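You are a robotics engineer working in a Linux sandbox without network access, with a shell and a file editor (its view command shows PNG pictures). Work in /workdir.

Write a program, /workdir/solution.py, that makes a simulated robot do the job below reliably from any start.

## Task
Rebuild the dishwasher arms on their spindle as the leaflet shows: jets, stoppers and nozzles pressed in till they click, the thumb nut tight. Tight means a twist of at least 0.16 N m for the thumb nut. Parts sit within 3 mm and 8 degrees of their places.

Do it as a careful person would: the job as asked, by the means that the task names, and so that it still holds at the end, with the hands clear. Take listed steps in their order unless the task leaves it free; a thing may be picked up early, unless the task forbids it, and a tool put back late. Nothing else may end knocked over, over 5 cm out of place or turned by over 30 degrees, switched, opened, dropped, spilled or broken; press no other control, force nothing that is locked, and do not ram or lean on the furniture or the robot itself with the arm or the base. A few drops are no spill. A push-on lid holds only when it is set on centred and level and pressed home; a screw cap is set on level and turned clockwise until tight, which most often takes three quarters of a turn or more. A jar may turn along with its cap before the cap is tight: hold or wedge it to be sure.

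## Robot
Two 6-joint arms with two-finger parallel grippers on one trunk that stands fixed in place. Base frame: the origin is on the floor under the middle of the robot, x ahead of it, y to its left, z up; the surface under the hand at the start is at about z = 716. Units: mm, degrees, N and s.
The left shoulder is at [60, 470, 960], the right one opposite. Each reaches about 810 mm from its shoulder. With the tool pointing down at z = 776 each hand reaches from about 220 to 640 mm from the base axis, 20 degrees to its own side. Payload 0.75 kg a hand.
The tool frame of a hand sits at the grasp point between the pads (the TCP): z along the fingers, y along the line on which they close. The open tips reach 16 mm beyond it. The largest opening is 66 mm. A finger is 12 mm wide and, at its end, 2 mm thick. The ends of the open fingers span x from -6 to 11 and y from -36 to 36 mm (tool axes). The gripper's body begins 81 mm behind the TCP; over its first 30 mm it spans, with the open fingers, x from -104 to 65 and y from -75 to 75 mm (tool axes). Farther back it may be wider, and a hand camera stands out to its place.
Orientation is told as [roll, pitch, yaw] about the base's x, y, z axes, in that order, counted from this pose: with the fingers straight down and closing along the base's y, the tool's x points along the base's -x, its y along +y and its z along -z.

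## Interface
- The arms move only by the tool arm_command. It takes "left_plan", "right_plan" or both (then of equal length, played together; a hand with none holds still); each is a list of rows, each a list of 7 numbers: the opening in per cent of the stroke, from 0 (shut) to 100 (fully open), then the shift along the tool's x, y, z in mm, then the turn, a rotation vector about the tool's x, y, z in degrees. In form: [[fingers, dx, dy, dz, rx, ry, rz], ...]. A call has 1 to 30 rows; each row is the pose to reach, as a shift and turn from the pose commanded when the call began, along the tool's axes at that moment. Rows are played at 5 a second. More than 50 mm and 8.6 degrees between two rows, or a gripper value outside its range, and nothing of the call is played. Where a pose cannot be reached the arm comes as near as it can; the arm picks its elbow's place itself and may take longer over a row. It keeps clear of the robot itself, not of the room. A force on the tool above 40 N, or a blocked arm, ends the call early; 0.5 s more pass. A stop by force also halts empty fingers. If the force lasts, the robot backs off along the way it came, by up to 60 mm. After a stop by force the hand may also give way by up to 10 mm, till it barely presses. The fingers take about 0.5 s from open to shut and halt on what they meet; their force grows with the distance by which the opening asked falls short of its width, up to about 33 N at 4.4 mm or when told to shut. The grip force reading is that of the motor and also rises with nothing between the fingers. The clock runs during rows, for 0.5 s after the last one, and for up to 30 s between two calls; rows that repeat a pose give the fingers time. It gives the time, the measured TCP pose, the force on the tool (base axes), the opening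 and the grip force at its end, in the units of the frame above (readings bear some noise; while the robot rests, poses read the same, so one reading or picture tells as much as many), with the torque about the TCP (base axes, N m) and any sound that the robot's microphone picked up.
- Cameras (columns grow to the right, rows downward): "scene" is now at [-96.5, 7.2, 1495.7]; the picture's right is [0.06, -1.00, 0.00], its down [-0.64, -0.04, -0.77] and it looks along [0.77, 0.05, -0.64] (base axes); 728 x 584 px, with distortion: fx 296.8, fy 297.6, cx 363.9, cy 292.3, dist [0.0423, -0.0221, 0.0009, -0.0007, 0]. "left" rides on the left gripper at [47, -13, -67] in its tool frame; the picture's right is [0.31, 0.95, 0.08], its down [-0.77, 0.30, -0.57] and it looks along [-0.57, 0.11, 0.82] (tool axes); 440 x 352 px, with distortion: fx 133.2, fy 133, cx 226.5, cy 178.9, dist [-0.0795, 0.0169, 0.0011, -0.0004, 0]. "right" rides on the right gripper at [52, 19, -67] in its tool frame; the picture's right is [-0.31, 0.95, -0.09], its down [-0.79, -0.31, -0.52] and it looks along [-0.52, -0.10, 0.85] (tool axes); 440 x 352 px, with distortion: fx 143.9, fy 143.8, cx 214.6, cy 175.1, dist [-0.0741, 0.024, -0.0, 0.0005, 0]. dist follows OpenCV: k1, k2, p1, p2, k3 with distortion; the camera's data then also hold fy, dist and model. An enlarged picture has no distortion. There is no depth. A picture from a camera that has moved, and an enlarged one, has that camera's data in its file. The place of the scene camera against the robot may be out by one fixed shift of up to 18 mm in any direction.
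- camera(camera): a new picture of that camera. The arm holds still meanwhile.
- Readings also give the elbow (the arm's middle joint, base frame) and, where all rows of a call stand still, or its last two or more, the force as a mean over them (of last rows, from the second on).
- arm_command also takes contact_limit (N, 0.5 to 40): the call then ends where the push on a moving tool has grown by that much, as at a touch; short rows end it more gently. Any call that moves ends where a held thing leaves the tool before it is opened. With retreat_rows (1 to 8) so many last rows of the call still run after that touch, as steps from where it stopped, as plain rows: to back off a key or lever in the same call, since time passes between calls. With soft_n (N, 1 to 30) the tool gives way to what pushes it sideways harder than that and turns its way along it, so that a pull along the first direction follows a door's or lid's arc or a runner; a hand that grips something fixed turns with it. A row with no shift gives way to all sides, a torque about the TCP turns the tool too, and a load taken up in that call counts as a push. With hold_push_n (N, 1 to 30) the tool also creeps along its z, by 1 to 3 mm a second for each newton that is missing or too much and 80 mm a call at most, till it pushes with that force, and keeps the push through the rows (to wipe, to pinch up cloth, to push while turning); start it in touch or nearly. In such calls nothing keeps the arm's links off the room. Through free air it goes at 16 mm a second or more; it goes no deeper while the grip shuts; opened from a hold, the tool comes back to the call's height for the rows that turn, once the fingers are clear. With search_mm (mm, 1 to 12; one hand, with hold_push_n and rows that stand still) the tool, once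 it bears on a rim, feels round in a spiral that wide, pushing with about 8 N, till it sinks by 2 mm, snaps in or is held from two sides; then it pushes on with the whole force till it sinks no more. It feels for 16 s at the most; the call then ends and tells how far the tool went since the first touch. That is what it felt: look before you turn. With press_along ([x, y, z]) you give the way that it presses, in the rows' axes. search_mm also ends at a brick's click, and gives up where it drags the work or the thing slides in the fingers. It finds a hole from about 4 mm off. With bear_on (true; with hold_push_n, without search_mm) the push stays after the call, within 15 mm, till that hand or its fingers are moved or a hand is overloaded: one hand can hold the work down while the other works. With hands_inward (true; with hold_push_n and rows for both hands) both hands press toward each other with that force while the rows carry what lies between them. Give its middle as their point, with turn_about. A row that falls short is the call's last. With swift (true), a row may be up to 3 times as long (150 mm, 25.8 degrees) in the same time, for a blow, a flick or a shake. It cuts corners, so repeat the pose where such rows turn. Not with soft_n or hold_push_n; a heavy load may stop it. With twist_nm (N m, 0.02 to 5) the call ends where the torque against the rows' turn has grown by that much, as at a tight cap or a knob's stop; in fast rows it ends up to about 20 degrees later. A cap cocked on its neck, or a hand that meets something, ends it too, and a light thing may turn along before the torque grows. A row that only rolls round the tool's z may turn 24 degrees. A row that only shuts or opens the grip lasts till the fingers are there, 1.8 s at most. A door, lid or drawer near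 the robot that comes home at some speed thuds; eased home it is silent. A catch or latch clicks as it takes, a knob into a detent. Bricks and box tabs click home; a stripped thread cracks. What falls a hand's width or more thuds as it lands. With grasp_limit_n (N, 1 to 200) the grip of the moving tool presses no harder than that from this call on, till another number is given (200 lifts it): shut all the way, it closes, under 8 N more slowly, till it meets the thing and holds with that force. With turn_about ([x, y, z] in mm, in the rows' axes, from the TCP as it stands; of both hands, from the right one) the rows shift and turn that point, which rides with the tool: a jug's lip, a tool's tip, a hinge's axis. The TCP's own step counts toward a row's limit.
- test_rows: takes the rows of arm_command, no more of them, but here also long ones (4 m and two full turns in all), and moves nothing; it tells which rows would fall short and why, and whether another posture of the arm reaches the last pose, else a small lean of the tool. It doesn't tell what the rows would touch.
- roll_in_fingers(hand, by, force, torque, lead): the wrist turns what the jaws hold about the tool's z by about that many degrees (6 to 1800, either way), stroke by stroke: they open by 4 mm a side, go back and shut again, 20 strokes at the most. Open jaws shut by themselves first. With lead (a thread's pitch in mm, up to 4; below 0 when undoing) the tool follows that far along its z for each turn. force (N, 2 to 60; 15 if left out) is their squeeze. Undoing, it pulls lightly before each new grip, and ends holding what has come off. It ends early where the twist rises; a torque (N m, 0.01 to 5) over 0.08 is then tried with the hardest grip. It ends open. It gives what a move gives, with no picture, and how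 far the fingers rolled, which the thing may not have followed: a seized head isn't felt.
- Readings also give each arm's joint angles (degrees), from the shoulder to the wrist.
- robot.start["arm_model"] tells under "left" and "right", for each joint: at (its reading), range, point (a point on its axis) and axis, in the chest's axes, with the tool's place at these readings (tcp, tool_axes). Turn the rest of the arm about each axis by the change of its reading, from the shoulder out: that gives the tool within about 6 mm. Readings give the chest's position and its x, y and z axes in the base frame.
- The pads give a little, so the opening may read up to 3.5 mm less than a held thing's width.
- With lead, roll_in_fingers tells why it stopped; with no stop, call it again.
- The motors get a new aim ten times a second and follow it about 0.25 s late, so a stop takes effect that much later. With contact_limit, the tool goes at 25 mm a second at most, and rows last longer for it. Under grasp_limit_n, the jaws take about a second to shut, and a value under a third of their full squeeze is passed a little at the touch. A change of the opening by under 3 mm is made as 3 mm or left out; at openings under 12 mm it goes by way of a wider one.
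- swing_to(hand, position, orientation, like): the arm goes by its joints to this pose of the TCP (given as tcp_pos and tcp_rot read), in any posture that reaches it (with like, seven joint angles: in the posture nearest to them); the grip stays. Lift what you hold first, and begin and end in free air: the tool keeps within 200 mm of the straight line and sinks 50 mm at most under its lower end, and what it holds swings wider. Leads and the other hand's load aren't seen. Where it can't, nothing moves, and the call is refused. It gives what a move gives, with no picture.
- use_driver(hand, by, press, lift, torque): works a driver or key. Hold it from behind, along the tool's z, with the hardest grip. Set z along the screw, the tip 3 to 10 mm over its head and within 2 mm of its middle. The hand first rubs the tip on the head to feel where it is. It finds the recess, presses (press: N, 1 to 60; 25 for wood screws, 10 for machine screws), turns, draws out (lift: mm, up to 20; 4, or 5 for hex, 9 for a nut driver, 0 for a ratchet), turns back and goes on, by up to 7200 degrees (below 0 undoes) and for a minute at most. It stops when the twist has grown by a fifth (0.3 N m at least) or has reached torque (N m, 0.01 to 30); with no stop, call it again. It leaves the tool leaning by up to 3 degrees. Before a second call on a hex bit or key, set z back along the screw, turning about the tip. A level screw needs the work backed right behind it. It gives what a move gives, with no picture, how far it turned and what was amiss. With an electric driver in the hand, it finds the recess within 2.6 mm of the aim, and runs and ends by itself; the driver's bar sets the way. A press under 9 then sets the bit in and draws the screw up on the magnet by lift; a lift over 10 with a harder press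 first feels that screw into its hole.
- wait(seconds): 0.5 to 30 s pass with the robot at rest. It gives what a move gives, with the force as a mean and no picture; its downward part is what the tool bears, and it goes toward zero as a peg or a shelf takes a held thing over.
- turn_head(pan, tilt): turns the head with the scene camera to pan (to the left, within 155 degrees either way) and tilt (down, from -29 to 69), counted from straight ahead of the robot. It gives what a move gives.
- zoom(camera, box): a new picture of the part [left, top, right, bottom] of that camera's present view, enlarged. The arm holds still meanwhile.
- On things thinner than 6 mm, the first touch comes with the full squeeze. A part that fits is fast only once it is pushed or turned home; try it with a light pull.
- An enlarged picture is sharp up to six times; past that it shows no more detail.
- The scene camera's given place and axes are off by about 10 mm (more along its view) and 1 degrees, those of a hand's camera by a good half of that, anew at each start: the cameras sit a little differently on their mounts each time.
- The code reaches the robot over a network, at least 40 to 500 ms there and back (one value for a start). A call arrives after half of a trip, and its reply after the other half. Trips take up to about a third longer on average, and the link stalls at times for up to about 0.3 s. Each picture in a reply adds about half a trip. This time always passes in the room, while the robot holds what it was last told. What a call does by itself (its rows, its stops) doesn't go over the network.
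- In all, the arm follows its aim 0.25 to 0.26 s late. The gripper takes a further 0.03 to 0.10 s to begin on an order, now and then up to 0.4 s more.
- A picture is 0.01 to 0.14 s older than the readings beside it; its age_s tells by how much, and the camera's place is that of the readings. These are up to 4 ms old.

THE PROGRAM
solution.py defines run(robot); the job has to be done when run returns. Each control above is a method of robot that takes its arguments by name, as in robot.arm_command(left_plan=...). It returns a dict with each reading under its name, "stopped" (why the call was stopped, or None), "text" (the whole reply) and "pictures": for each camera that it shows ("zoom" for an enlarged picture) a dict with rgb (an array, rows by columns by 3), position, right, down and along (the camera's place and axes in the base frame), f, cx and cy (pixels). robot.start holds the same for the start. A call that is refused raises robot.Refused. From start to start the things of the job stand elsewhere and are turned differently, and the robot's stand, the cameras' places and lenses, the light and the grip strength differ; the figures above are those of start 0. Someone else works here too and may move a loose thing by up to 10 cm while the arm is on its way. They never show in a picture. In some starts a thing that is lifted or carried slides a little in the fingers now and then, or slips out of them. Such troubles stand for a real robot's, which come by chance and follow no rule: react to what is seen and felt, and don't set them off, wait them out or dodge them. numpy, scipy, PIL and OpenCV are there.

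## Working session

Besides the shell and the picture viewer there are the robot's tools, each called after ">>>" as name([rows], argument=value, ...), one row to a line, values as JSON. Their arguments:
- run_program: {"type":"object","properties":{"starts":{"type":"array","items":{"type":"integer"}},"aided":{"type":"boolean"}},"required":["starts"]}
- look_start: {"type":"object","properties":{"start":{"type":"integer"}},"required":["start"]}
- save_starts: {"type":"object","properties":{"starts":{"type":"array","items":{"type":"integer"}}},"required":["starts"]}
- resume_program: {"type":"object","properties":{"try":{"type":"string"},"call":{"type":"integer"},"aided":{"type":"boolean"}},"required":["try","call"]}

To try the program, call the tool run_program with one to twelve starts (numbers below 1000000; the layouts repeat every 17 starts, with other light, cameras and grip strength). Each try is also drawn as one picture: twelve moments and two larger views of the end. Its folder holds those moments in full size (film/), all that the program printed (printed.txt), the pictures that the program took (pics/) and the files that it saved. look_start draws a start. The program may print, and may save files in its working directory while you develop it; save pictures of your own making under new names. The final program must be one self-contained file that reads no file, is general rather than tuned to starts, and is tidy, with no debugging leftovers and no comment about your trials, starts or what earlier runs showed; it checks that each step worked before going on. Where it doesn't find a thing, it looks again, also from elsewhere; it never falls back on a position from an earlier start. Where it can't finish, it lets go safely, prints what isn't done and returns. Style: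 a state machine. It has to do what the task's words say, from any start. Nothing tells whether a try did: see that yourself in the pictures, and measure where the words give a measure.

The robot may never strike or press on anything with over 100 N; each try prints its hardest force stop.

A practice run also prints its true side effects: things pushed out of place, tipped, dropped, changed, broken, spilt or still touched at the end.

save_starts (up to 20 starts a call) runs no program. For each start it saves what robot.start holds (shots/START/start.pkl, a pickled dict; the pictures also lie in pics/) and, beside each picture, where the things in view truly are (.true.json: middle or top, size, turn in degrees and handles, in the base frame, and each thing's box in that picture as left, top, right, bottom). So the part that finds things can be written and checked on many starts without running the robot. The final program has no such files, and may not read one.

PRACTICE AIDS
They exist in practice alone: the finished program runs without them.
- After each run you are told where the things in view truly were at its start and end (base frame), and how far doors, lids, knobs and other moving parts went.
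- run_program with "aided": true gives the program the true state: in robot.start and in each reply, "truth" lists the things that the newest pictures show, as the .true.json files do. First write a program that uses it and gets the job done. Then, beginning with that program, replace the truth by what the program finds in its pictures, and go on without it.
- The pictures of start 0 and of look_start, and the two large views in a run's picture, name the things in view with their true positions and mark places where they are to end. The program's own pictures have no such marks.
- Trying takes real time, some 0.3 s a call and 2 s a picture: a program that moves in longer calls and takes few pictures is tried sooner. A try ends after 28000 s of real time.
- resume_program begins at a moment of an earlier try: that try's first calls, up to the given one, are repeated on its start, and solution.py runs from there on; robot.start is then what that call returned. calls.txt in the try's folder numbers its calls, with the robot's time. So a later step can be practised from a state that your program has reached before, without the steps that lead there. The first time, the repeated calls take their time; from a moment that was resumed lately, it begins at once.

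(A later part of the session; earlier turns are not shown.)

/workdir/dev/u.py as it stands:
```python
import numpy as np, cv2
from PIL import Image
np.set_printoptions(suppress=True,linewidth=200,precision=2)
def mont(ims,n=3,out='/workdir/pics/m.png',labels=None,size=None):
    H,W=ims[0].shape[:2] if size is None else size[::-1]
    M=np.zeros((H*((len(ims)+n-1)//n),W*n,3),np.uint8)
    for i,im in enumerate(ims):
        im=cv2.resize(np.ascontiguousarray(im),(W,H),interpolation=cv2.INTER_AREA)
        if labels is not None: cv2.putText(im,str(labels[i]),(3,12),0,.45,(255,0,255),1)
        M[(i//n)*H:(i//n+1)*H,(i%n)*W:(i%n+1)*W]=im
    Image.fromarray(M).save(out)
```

```bash
cd /workdir; cat dev/off4.py dev/off6.py; ls runs/008_start0/pics runs/008_start1/pics; python3 -c "
import pickle,pprint
s=pickle.load(open('shots/0/start.pkl','rb'))
pprint.pprint(s['arm_model'],width=200,compact=True);print(s.keys());print(s['text'] if 'text' in s else '')
"; cat shots/0/pics/*scene*.true.json | head -c 3000
```

```text
from off import *
import kin0
from scipy.optimize import least_squares
st,log,shots=pickle.load(open('/workdir/runs/006_start0/log.pkl','rb'))
objs,cams,d=pickle.load(open('/tmp/off2.pkl','rb'));SH=shapes(d)
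for c in cams:c.q=fitcam(c,objs,SH,0)
def grav(K,q):
    p,R,J=K.fk(q,True);pt,ax=K.pt,K.ax
    ms=[(1,.8,pt[1]+.65*(pt[2]-pt[1])),(2,.32,pt[2]+.35*(pt[4]-pt[2])),(3,.41,pt[2]+.83*(pt[4]-pt[2])),(4,.12,pt[4]+R[:,2]*45),(5,.75,pt[4]+R[:,2]*105)]
    return np.array([sum(m*9.81e-3*np.cross(ax[j],x-pt[j])[2]*-1 for l,m,x in ms if l>=j) for j in range(6)])
for h in('right','left'):
    K=kin0.Kin(st,h);D=[]
    for c in cams:
        if c.h!=h or c.q[1]<.78 or c.q[0]<190 or c.tag=='poseZ':continue
        r=c.log['r'];q=np.radians(r[h+'_joint angles'])[kin0.IDX];Tt=frame(r[h+'_tcp_pos'],kin0.rot(r[h+'_tcp_rot']))
        D.append([c,q,inverse(Tt)@c.T0])
    X0=frame(np.mean([x[2][:3,3] for x in D],0),Rotation.from_matrix([x[2][:3,:3] for x in D]).mean().as_matrix())
    print(h,'mount',X0[:3,3],np.std([gap(x[2],X0) for x in D],0)*[1,1,1,57,57,57])
    for x in D:
        T=x[0].T0@inverse(X0);q=K.ik(T[:3,3],T[:3,:3],x[1]);x.append(q-x[1]);x[1]=q;x[2]=grav(K,q)
    print(' q from picture vs read',np.degrees(np.std([x[3] for x in D],0)))
    for name,use in(('off',[]),('off+flex',[0]),('off+flex+scale',[0,1]),('off+flex+lash',[0,2]),('off+flex+gravlash',[0,3]),('all',[0,1,2,3])):
        def res(v,raw=False):
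            o=[];X=nudged(X0,v[:6]*[1,1,1,DEG,DEG,DEG])
            for c,q,g,_ in D:
                F=[g,q-np.array([.5,.6,1.5,0,.8,0]),np.tanh((c.log['qc']-q)/DEG*10+[0,6,4,0,0,0]),np.tanh(g/.05)]
                qq=q+DEG*(v[6:12]+sum(F[u]*v[12+6*i:18+6*i] for i,u in enumerate(use)))
                T=frame(*K.fk(qq));e=gap(c.T,T@X)
                if raw:o.append(gap(c.T@inverse(X),T)*[1,1,1,57.3,57.3,57.3]);continue
                o.append(np.linalg.cholesky(np.linalg.inv(c.cov*.1+np.diag([.05**2]*3+[(.02*DEG)**2]*3))).T@e)
            return np.array(o) if raw else np.r_[np.ravel(o),v/5]
        s=least_squares(res,np.zeros(12+6*len(use)),loss='soft_l1');R=res(s.x,True)
        print(' ',name,round(s.cost),'rms',R.std(0),'\n     X',s.x[:6],'off',s.x[6:12],*s.x[12:].reshape(-1,6))
    print(' grav',D[0][2],D[12][2])
from off import *
import kin0
from scipy.optimize import least_squares
st,log,shots=pickle.load(open('/workdir/runs/006_start0/log.pkl','rb'))
XE=dict(right=[.96,1.2,-6.9,-.5,-.35,-.5],left=[-2.6,2.45,6.2,-.69,-.31,-.45])
U=np.array([1,1,1,DEG,DEG,DEG]);C=[];X0={}
for s in shots:
    if s['tag'] not in('fingerM','fingerZ'):continue
    h=s['h'];r=log[s['i']]['r'];c=Cam(s['pic']);c.w=r[h+'_gripper_width'];c.h=h;c.tag=s['tag']
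    X0.setdefault(h,[]).append(inverse(frame(r[h+'_tcp_pos'],kin0.rot(r[h+'_tcp_rot'])))@c.T);C.append(c)
X0={h:frame(np.mean(v,0)[:3,3],Rotation.from_matrix(np.array(v)[:,:3,:3]).mean().as_matrix()) for h,v in X0.items()}
def edges(p,w,ycam):
    hw,yi,ky,sb,t0,sf,stt=p;o=[];zt=16
    for sg in(-1,1):
        def line(a,d,n,t):
            a=np.array(a,float);a[1]+=w/2;M=np.array([1,sg,1]);o.append(np.c_[(a+t[:,None]*np.array(d))*M,np.tile(np.array(d)*M,(len(t),1)),np.tile(np.array(n)*M,(len(t),1)),np.full(len(t),BLACK)])
        if w/2-sg*ycam>6:
            line([2.5-hw,yi,zt],[-sb,ky,-1],[-1,0,0],np.arange(2,40,1.))
            line([2.5,yi,zt],[1,0,0],[0,0,1],np.arange(-3.5,3.6,.5))
        line([2.5+hw,yi+t0,zt],[sf,stt,-1],[1,1,0],np.arange(2,30,1.))
    return np.vstack(o)
v=np.r_[5,0,0,.22,.5,.22,.4,XE['right'],XE['left']];v0=v.copy()
def setc(v):
    for c in C:c.T=nudged(X0[c.h],(v[7:13] if c.h=='right' else v[13:])*U)
for rng in(14,10,6,4,3,2,2):
    setc(v);M=[]
    for c in C:
        S=edges(v[:7],c.w,X0[c.h][1,3]);uv,n,g=normals(c,S);e,s=search(c,uv,n,S[:,9].astype(int),rng);M.append((uv+e[:,None]*n,n,s>15))
    def res(v):
        setc(v);return np.r_[np.concatenate([((c.proj(edges(v[:7],c.w,X0[c.h][1,3])[:,:3])[0]-t)*n).sum(1)[ok] for c,(t,n,ok) in zip(C,M)]),(v-v0)[7:]*np.tile([.1,.1,.1,8,8,8],2)]
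    s=least_squares(res,v,loss='cauchy',f_scale=rng/5);v=s.x
print(np.round(v[:7],3).tolist(),v[7:13],v[13:],np.median(abs(s.fun)),len(s.fun),[c.w for c in C[::2]])
ims=[]
WEDGE=[(x,y,z) for z,xs,ys in((16.5,(-3,8),(-.3,2)),(-30,(-13.5,18.5),(0,20)),(-58,(-20,18),(0,28))) for x in xs for y in ys]
BULGE=[(x,y,z) for z,xs,ys in((-22,(0,17),(0,19)),(-30,(0,24),(0,22)),(-38,(0,27),(0,26)),(-50,(0,27),(0,30)),(-62,(-20,22),(0,36))) for x in xs for y in ys]
for c in C:
    if c.tag!='fingerM' or 40<c.w<60 or c.w<5:continue
    im=cv2.resize(((c.rgb/255)**.6*255).astype(np.uint8),None,fx=2,fy=2);S=edges(v[:7],c.w,X0[c.h][1,3])
    for p in c.proj(S[:,:3])[0]:cv2.circle(im,tuple(((p+.5)*32-8).astype(int)),20,(0,255,0),-1,cv2.LINE_AA,4)
    for sg in(-1,1):
        for Hh in(WEDGE,BULGE):
            P=(np.array(Hh)+[0,c.w/2,0])*[1,sg,1];cv2.polylines(im,[cv2.convexHull((c.proj(P)[0]*2).astype(np.int32))],True,(255,0,0),1)
    ims.append(im)
mont(ims,3,size=(560,447))
runs/008_start0/pics:
000_left.json
000_left.png
000_right.json
000_right.png
000_scene.json
000_scene.png
004_scene.json
004_scene.png
005_zoom.json
005_zoom.png
006_zoom.json
006_zoom.png
007_zoom.json
007_zoom.png
008_zoom.json
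008_zoom.png
009_zoom.json
009_zoom.png
014_zoom.json
014_zoom.png
016_zoom.json
016_zoom.png
020_zoom.json
020_zoom.png
024_zoom.json
024_zoom.png

runs/008_start1/pics:
000_left.json
000_left.png
000_right.json
000_right.png
000_scene.json
000_scene.png
005_scene.json
005_scene.png
006_zoom.json
006_zoom.png
007_zoom.json
007_zoom.png
008_zoom.json
008_zoom.png
009_zoom.json
009_zoom.png
010_zoom.json
010_zoom.png
015_zoom.json
015_zoom.png
017_zoom.json
017_zoom.png
024_zoom.json
024_zoom.png
026_zoom.json
026_zoom.png
{'left': {'at': [62.38, 29.7, 0.0, 50.21, 0.13, 100.95, 62.34],
          'axis': [[0.0, 0.0, -1.0], [0.8861, 0.4635, 0.0], [0.0, 0.0, 0.0], [0.8861, 0.4635, 0.0], [-0.4564, 0.8724, -0.1752], [0.8863, 0.4632, -0.0023], [0.009, -0.0122, 0.9999]],
          'point': [[60.0, 470.0, -48.0], [60.0, 470.0, 0.0], [60.0, 470.0, 0.0], [152.9, 292.4, 231.1], [244.2, 118.0, 266.1], [289.8, 30.7, 283.6], [288.9, 32.0, 178.9]],
          'range': [[-175.0, 175.0], [-104.0, 70.0], [0.0, 0.0], [2.0, 178.0], [-175.0, 175.0], [-105.0, 126.0], [-175.0, 175.0]],
          'slides': [False, False, False, False, False, False, False],
          'tcp': [288.1, 33.2, 83.9],
          'tool_axes': [[-1.0, 0.0004, 0.0082], [0.0005, 0.9999, 0.0122], [-0.0082, 0.0122, -0.9999]]},
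 'right': {'at': [10.85, 6.82, 0.0, 85.69, -0.12, 88.28, 10.77],
           'axis': [[0.0, 0.0, 1.0], [-0.1882, 0.9821, 0.0], [0.0, 0.0, 0.0], [-0.1882, 0.9821, 0.0], [0.9812, 0.188, -0.0437], [-0.1883, 0.9821, -0.0021], [-0.0131, -0.0047, -0.9999]],
           'point': [[60.0, -470.0, -48.1], [60.0, -470.0, 0.0], [60.0, -470.0, 0.0], [153.0, -452.2, 290.8], [349.3, -414.6, 282.1], [447.4, -395.8, 277.7], [446.0, -396.3, 173.0]],
           'range': [[-175.0, 175.0], [-104.0, 70.0], [0.0, 0.0], [2.0, 178.0], [-175.0, 175.0], [-105.0, 126.0], [-175.0, 175.0]],
           'slides': [False, False, False, False, False, False, False],
           'tcp': [444.9, -396.7, 78.0],
           'tool_axes': [[-0.9999, -0.0006, 0.0123], [-0.0007, 1.0, -0.0047], [-0.0123, -0.0047, -0.9999]]}}
dict_keys(['stopped', 'text', 'time_s', 'left_tcp_pos', 'left_tcp_rot', 'left_wrist_force', 'left_ft_torque', 'left_gripper_width', 'left_gripper_force', 'left_joint angles', 'left_elbow', 'right_tcp_pos', 'right_tcp_rot', 'right_wrist_force', 'right_ft_torque', 'right_gripper_width', 'right_gripper_force', 'right_joint angles', 'right_elbow', 'chest position', 'chest axes', 'head pan, tilt', 'pictures', 'arm_model'])
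time_s: 0.0
left_tcp_pos: [287.9, 33.1, 1044.0]
left_tcp_rot: [0.7, 0.5, 0.0]
left_wrist_force: [-0.3, 2.2, -0.6]
left_ft_torque: [-0.07, -0.04, 0.04]
left_gripper_width: 66.0
left_gripper_force: 0.1
left_joint angles: [62.4, 29.7, 0.0, 50.2, 0.1, 100.9, 62.3]
left_elbow: [153.2, 291.7, 1191.0]
right_tcp_pos: [444.7, -396.9, 1037.9]
right_tcp_rot: [-0.3, 0.7, 0.0]
right_wrist_force: [-0.2, 0.4, -0.9]
right_ft_torque: [-0.03, 0.03, 0.02]
right_gripper_width: 66.0
right_gripper_force: 0.0
right_joint angles: [10.8, 6.8, 0.0, 85.7, -0.1, 88.3, 10.8]
right_elbow: [153.1, -452.0, 1251.2]
chest position: [0.0, -0.0, 959.9]
chest axes: [[1.0, -0.0004, 0.0], [0.0004, 1.0, 0.0], [0.0, 0.0, 1.0]]
head pan, tilt: [3.7, 39.6]
{"time_s": 0.0, "things": [{"name": "thrust washer", "centre": [644.0, 125.0, 719.0], "size": [34.0, 34.0, 6.0], "yaw": -57.0, "tilt": 0, "foot_top_z": [716.0, 722.0]}, {"name": "wash arm", "centre": [578.0, -95.0, 729.0], "size": [380.0, 48.0, 26.0], "yaw": -99.0, "tilt": 0, "foot_top_z": [716.0, 742.0], "box": [355, 323, 471, 354]}, {"name": "spacer bush", "centre": [511.0, 129.0, 724.0], "size": [24.0, 24.0, 16.0], "yaw": -75.0, "tilt": 0, "foot_top_z": [716.0, 732.0], "box": [339, 345, 347, 354]}, {"name": "rinse arm", "centre": [655.0, -119.0, 726.0], "size": [310.0, 36.0, 20.0], "yaw": -96.0, "tilt": 0, "foot_top_z": [716.0, 736.0], "box": [378, 317, 462, 332]}, {"name": "wash jet", "centre": [449.0, -437.0, 733.0], "size": [18.0, 18.0, 22.0], "yaw": -52.0, "tilt": 0, "foot_top_z": [722.0, 744.0], "box": [528, 373, 536, 380]}, {"name": "wash jet", "centre": [468.0, -397.0, 733.0], "size": [18.0, 18.0, 22.0], "yaw": 75.0, "tilt": 0, "foot_top_z": [722.0, 744.0], "box": [512, 367, 520, 374]}, {"name": "wash jet", "centre": [409.0, -418.0, 733.0], "size": [18.0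, 18.0, 22.0], "yaw": 62.0, "tilt": 0, "foot_top_z": [722.0, 744.0], "box": [526, 385, 534, 393]}, {"name": "wash jet", "centre": [432.0, 196.0, 733.0], "size": [18.0, 18.0, 22.0], "yaw": -122.0, "tilt": 0, "foot_top_z": [722.0, 744.0], "box": [313, 363, 320, 370]}, {"name": "wash jet", "centre": [459.0, 139.0, 733.0], "size": [18.0, 18.0, 22.0], "yaw": -38.0, "tilt": 0, "foot_top_z": [722.0, 744.0], "box": [334, 357, 340, 364]}, {"name": "wash jet", "centre": [474.0, 181.0, 733.0], "size": [18.0, 18.0, 22.0], "yaw": -157.0, "tilt": 0, "foot_top_z": [722.0, 744.0], "box": [321, 352, 327, 359]}, {"name": "clean-out stopper", "centre": [375.0, 170.0, 733.0], "size": [23.0, 23.0, 22.0], "yaw": 126.0, "tilt": 0, "foot_top_z": [722.0, 744.0], "box": [318, 380, 326, 388]}, {"name": "clean-out stopper", "centre": [389.0, 211.0, 733.0], "size": [23.0, 23.0, 22.0], "yaw": -65.0, "tilt": 0, "foot_top_z": [722.0, 744.0], "box": [305, 374, 313, 383]}, {"name": "rinse nozzle", "centre": [368.0, -398.0, 733.0], "size": [15.0, 15.0, 22.0], "yaw": 20.0, "tilt": 0, "foot_top_z": [722.0, 744.0], "box": [524, 398, 532, 405]}, {"name": "rinse nozzle", "centre": [387.0, -359.0, 733.0], "size": [15.0, 15.0, 22.0], "yaw": -50.0, "tilt": 0, "foot_top_z": [722.0, 744.0], "box": [507, 391, 515, 398]}, {"name": "rinse nozzle", "centre": [417.0, 155.0, 733.0], "size": [15.0, 15.0, 22.0], "yaw": -90.0, "tilt": 0, "foot_top_z": [722.0, 744.0], "box": [327, 368, 333, 375]}, {"name": "rinse nozzle", "centre": [427.0, -378.0, 733.0], "size": [15.0, 15.0, 22.0], "yaw": -61.0, "tilt": 0, "foot_top_z": [722.0, 744.0], "box": [510, 378, 517, 385]}]}
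```

View /workdir/start0/pics/000_scene.png

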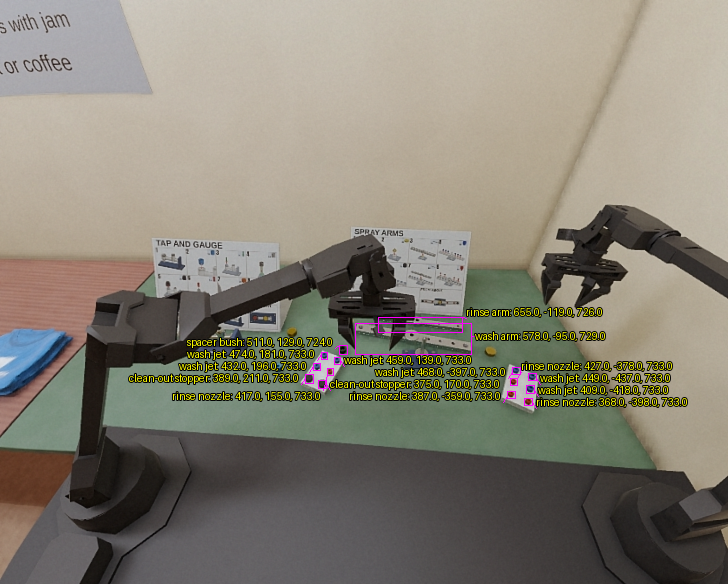

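```bash
cd /workdir; cat > dev/data.py <<'E'
import glob,json,os,numpy as np
from PIL import Image
def rundir(s): return '/workdir/runs/%s_start%d'%('008' if s<9 else '009',s)
def loadpic(f):
    j=json.load(open(f[:-4]+'.json'));j['rgb']=np.array(Image.open(f).convert('RGB'));return j
def zooms(s): return [loadpic(f) for f in sorted(glob.glob(rundir(s)+'/pics/*_zoom.png'))]
def truth(s): return json.load(open(glob.glob('/workdir/shots/%d/pics/*scene*.true.json'%s)[0]))['things']
E
cat runs/008_start1/pics/006_zoom.json; cd dev; python3 -c "
from data import *;from u import *
z=[zooms(s) for s in range(17)]
mont([x[3]['rgb'][100:480,100:640] for x in z[:9]],3,labels=range(9))
mont([x[3]['rgb'][100:480,100:640] for x in z[9:]],3,labels=range(9,17),out='/workdir/pics/m2.png')
"
```

```text
{"position": [-113.7, -19.8, 1473.4], "right": [-0.2071, -0.9783, 0.0], "down": [-0.7713, 0.1632, -0.6152], "along": [0.6019, -0.1274, -0.7883], "f": 1350.1, "cx": 8.1, "cy": 378.3, "age_s": 0.034}
```

View /workdir/pics/m.png

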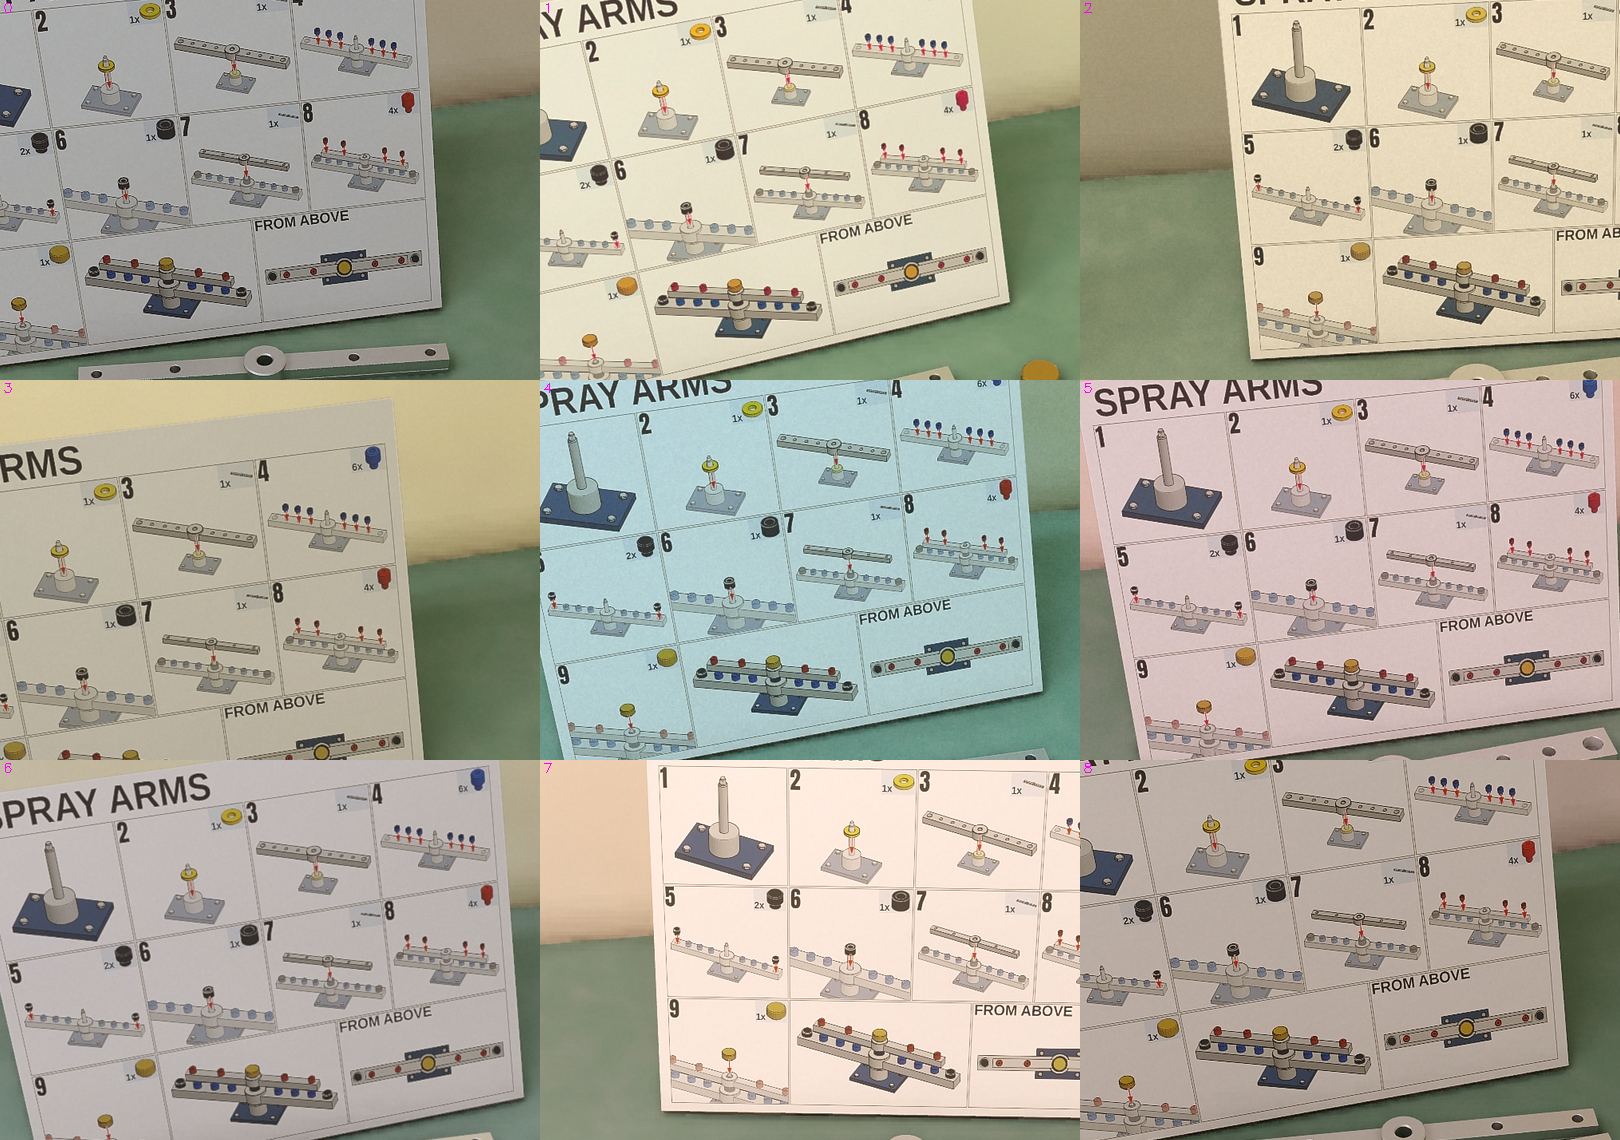

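View /workdir/pics/m2.png

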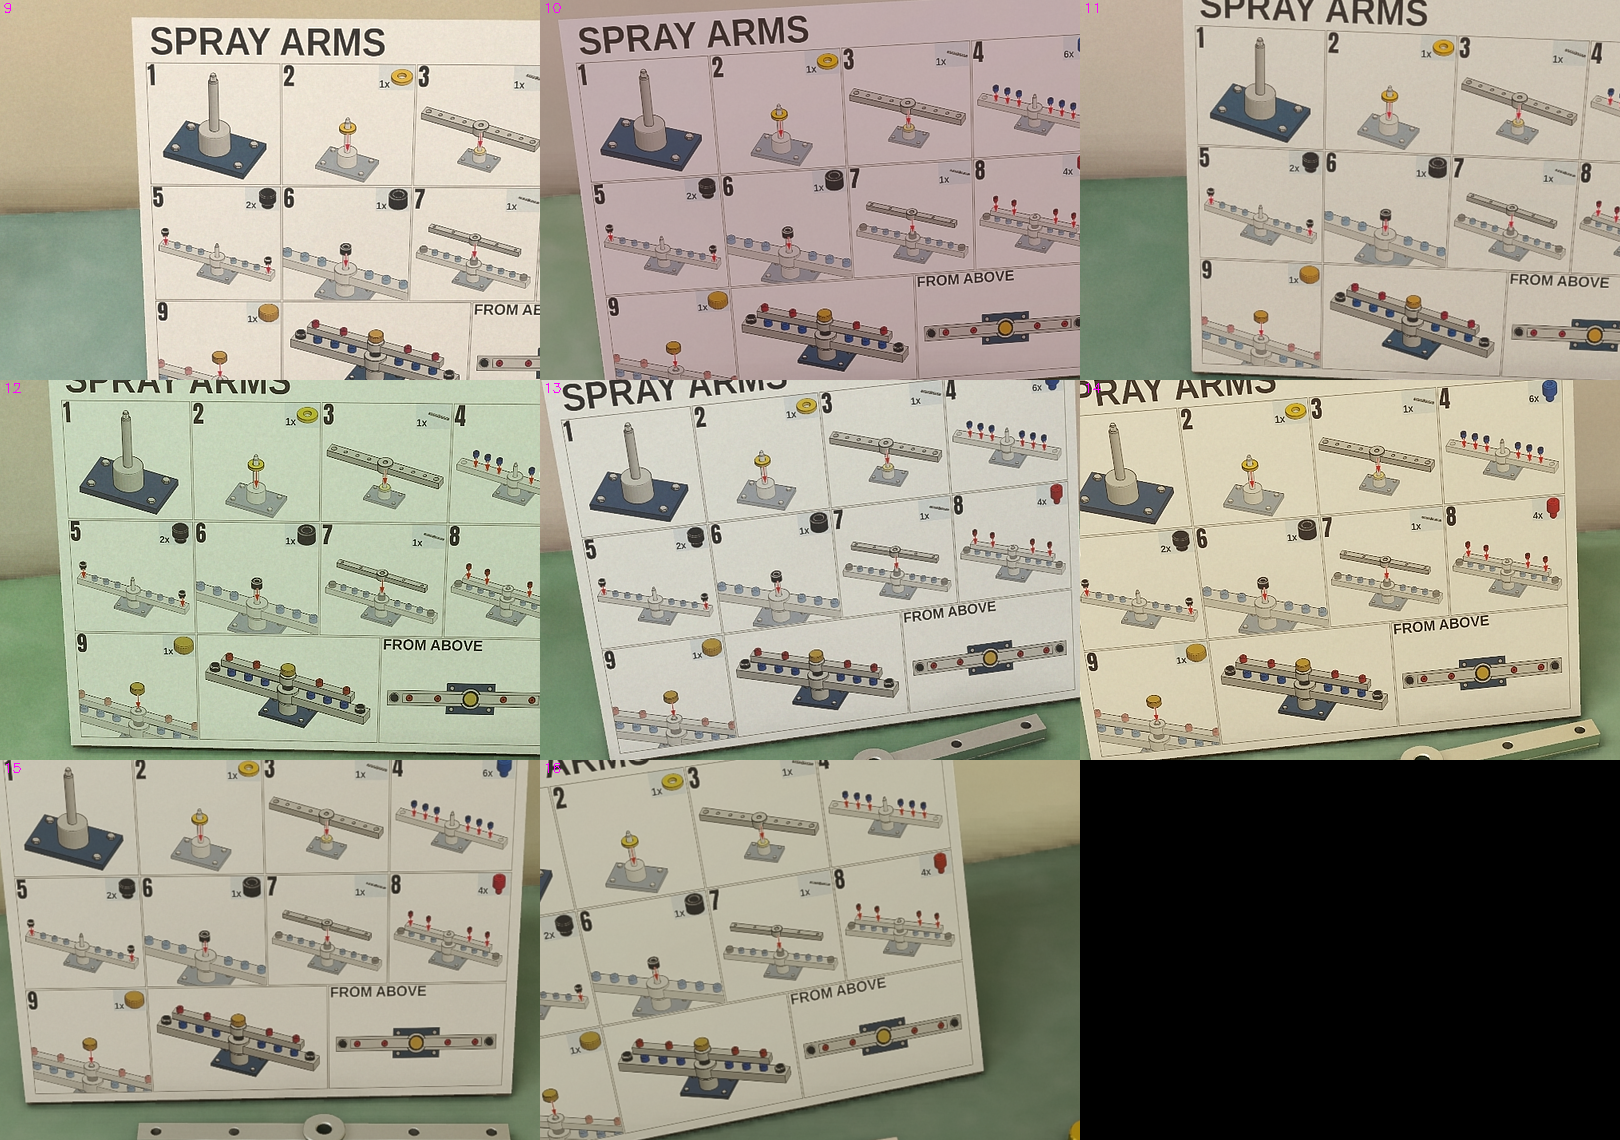

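```bash
cd /workdir/dev; cat > ortho0.py <<'E'
from data import *;from u import *
def ortho(pics,z,res=1.):
    xs=np.arange(800,200,-res);ys=np.arange(480,-640,-res);Y,X=np.meshgrid(ys,xs)
    P=np.dstack([X,Y,np.full(X.shape,z)]);out=np.zeros(X.shape+(3,),np.uint8);best=np.zeros(X.shape)
    for p in pics:
        q=(P-p['position'])@np.c_[p['right'],p['down'],p['along']];uv=(q[...,:2]/q[...,2:]*p['f']+[p['cx'],p['cy']]).astype(np.float32)
        H,W=p['rgb'].shape[:2];m=np.minimum(np.minimum(uv[...,0],W-1-uv[...,0]),np.minimum(uv[...,1],H-1-uv[...,1]))
        im=cv2.remap(p['rgb'],uv[...,0],uv[...,1],cv2.INTER_LINEAR);k=m>best;out[k]=im[k];best[k]=m[k]
    return out
if __name__=='__main__':
    o=[ortho(zooms(s)[:3],735) for s in range(17)]
    mont(o[:8],2,labels=range(9),size=(840,450))
    mont(o[8:],2,labels=range(8,17),size=(840,450),out='/workdir/pics/m2.png')
E
python3 ortho0.py
```

```text
(no output)
```

View /workdir/pics/m.png

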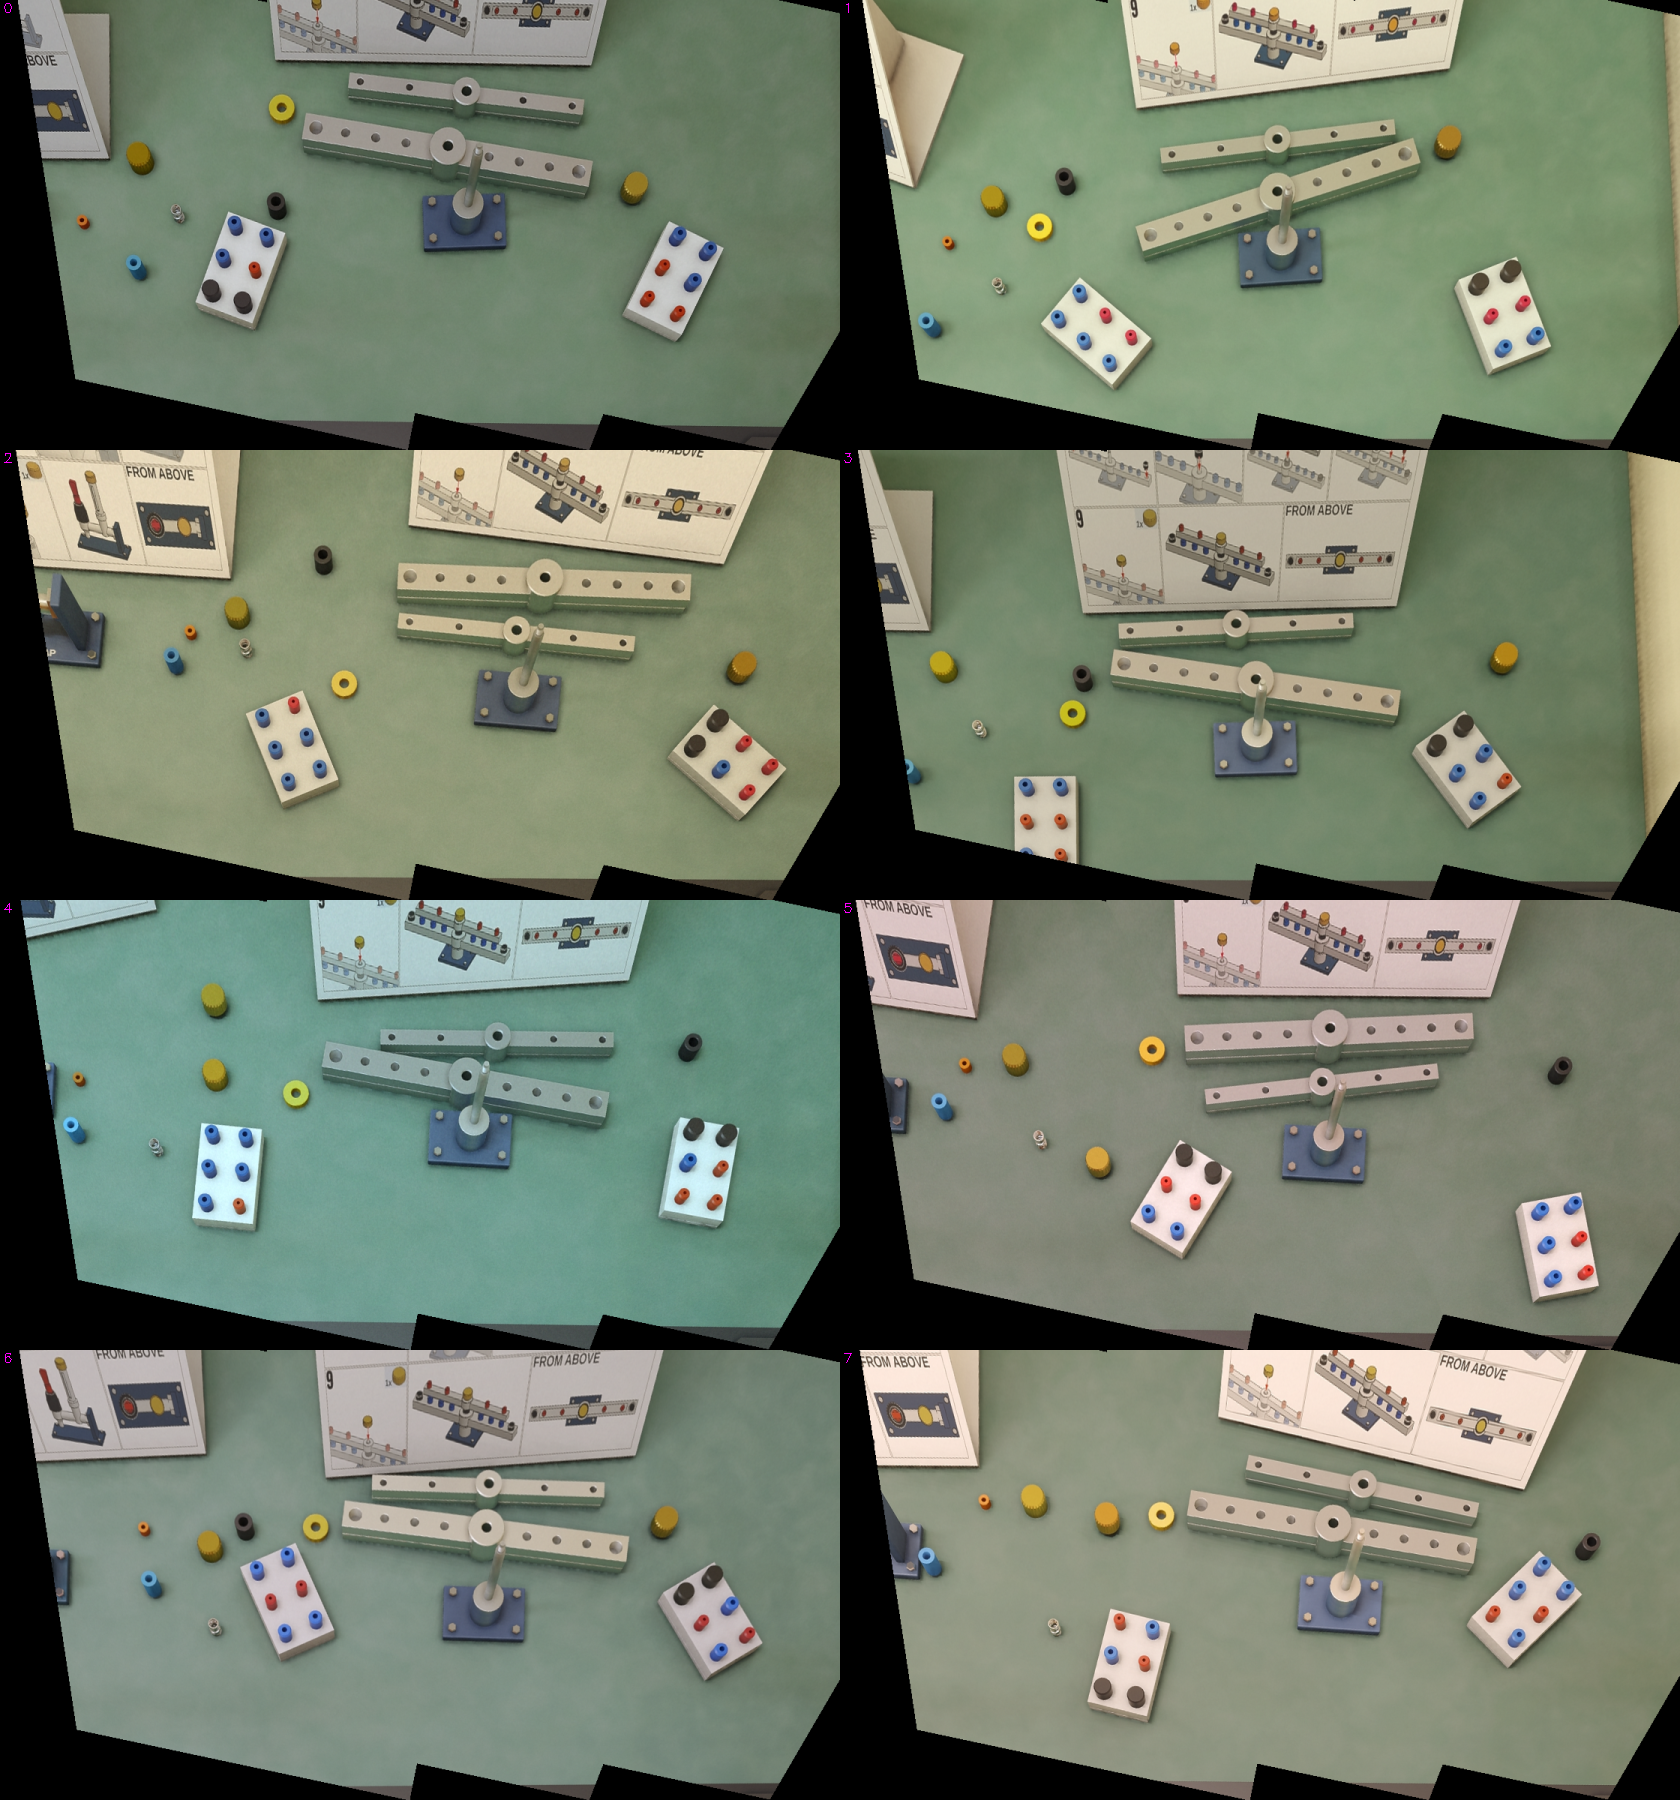

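View /workdir/pics/m2.png

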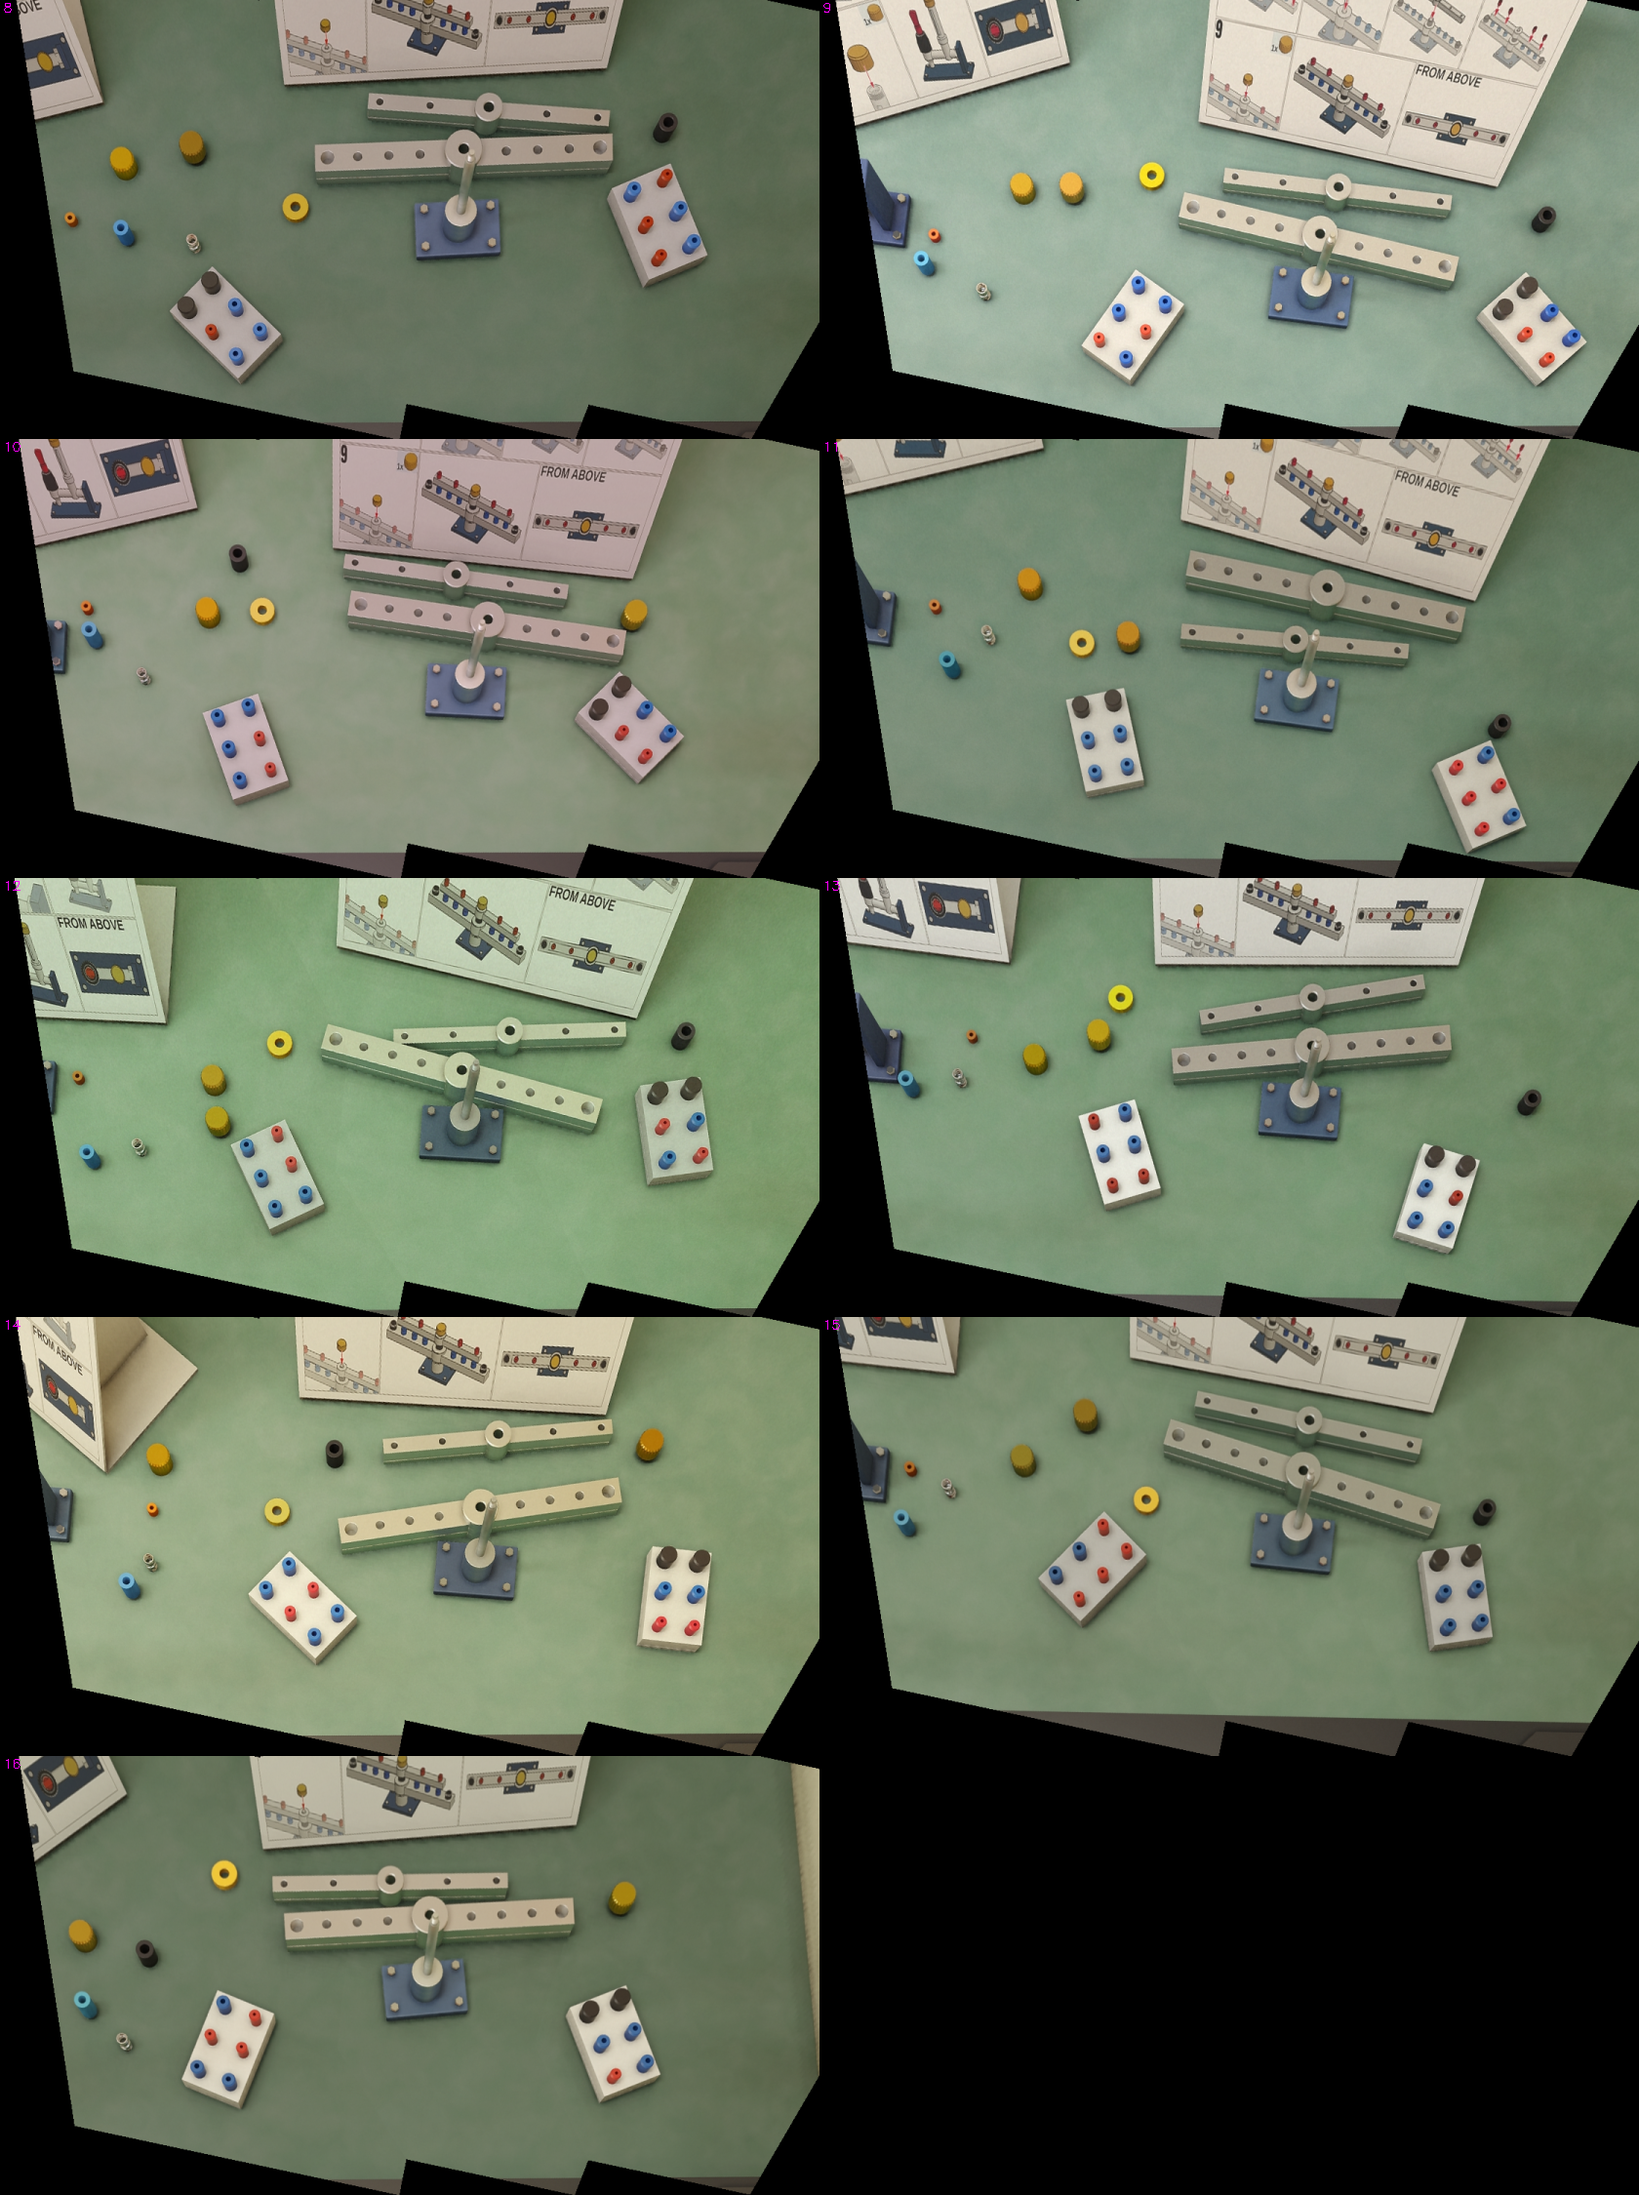

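```bash
cd /workdir/dev; cat > t1.py <<'E'
from off import *
from data import *
st,log,shots=pickle.load(open('/workdir/runs/006_start0/log.pkl','rb'))
print([(i,s['h'],s['tag']) for i,s in enumerate(shots) if 'nut' in s['tag'].lower()], set(s['tag'] for s in shots))
ims=[s['pic']['rgb'] for s in shots if 'nut' in s['tag'].lower()]
ims+=[zooms(s)[4]['rgb'] for s in (7,12)]
mont(ims,4,size=(440,351))
E
python3 t1.py; ls /tmp/*.pkl
```

```text
[] {'scene', 'fingerZ', 'pose', 'fingerM', 'poseZ', 'rnd', 'fingerF', 'ramp'}
/tmp/off1.pkl
/tmp/off2.pkl
```

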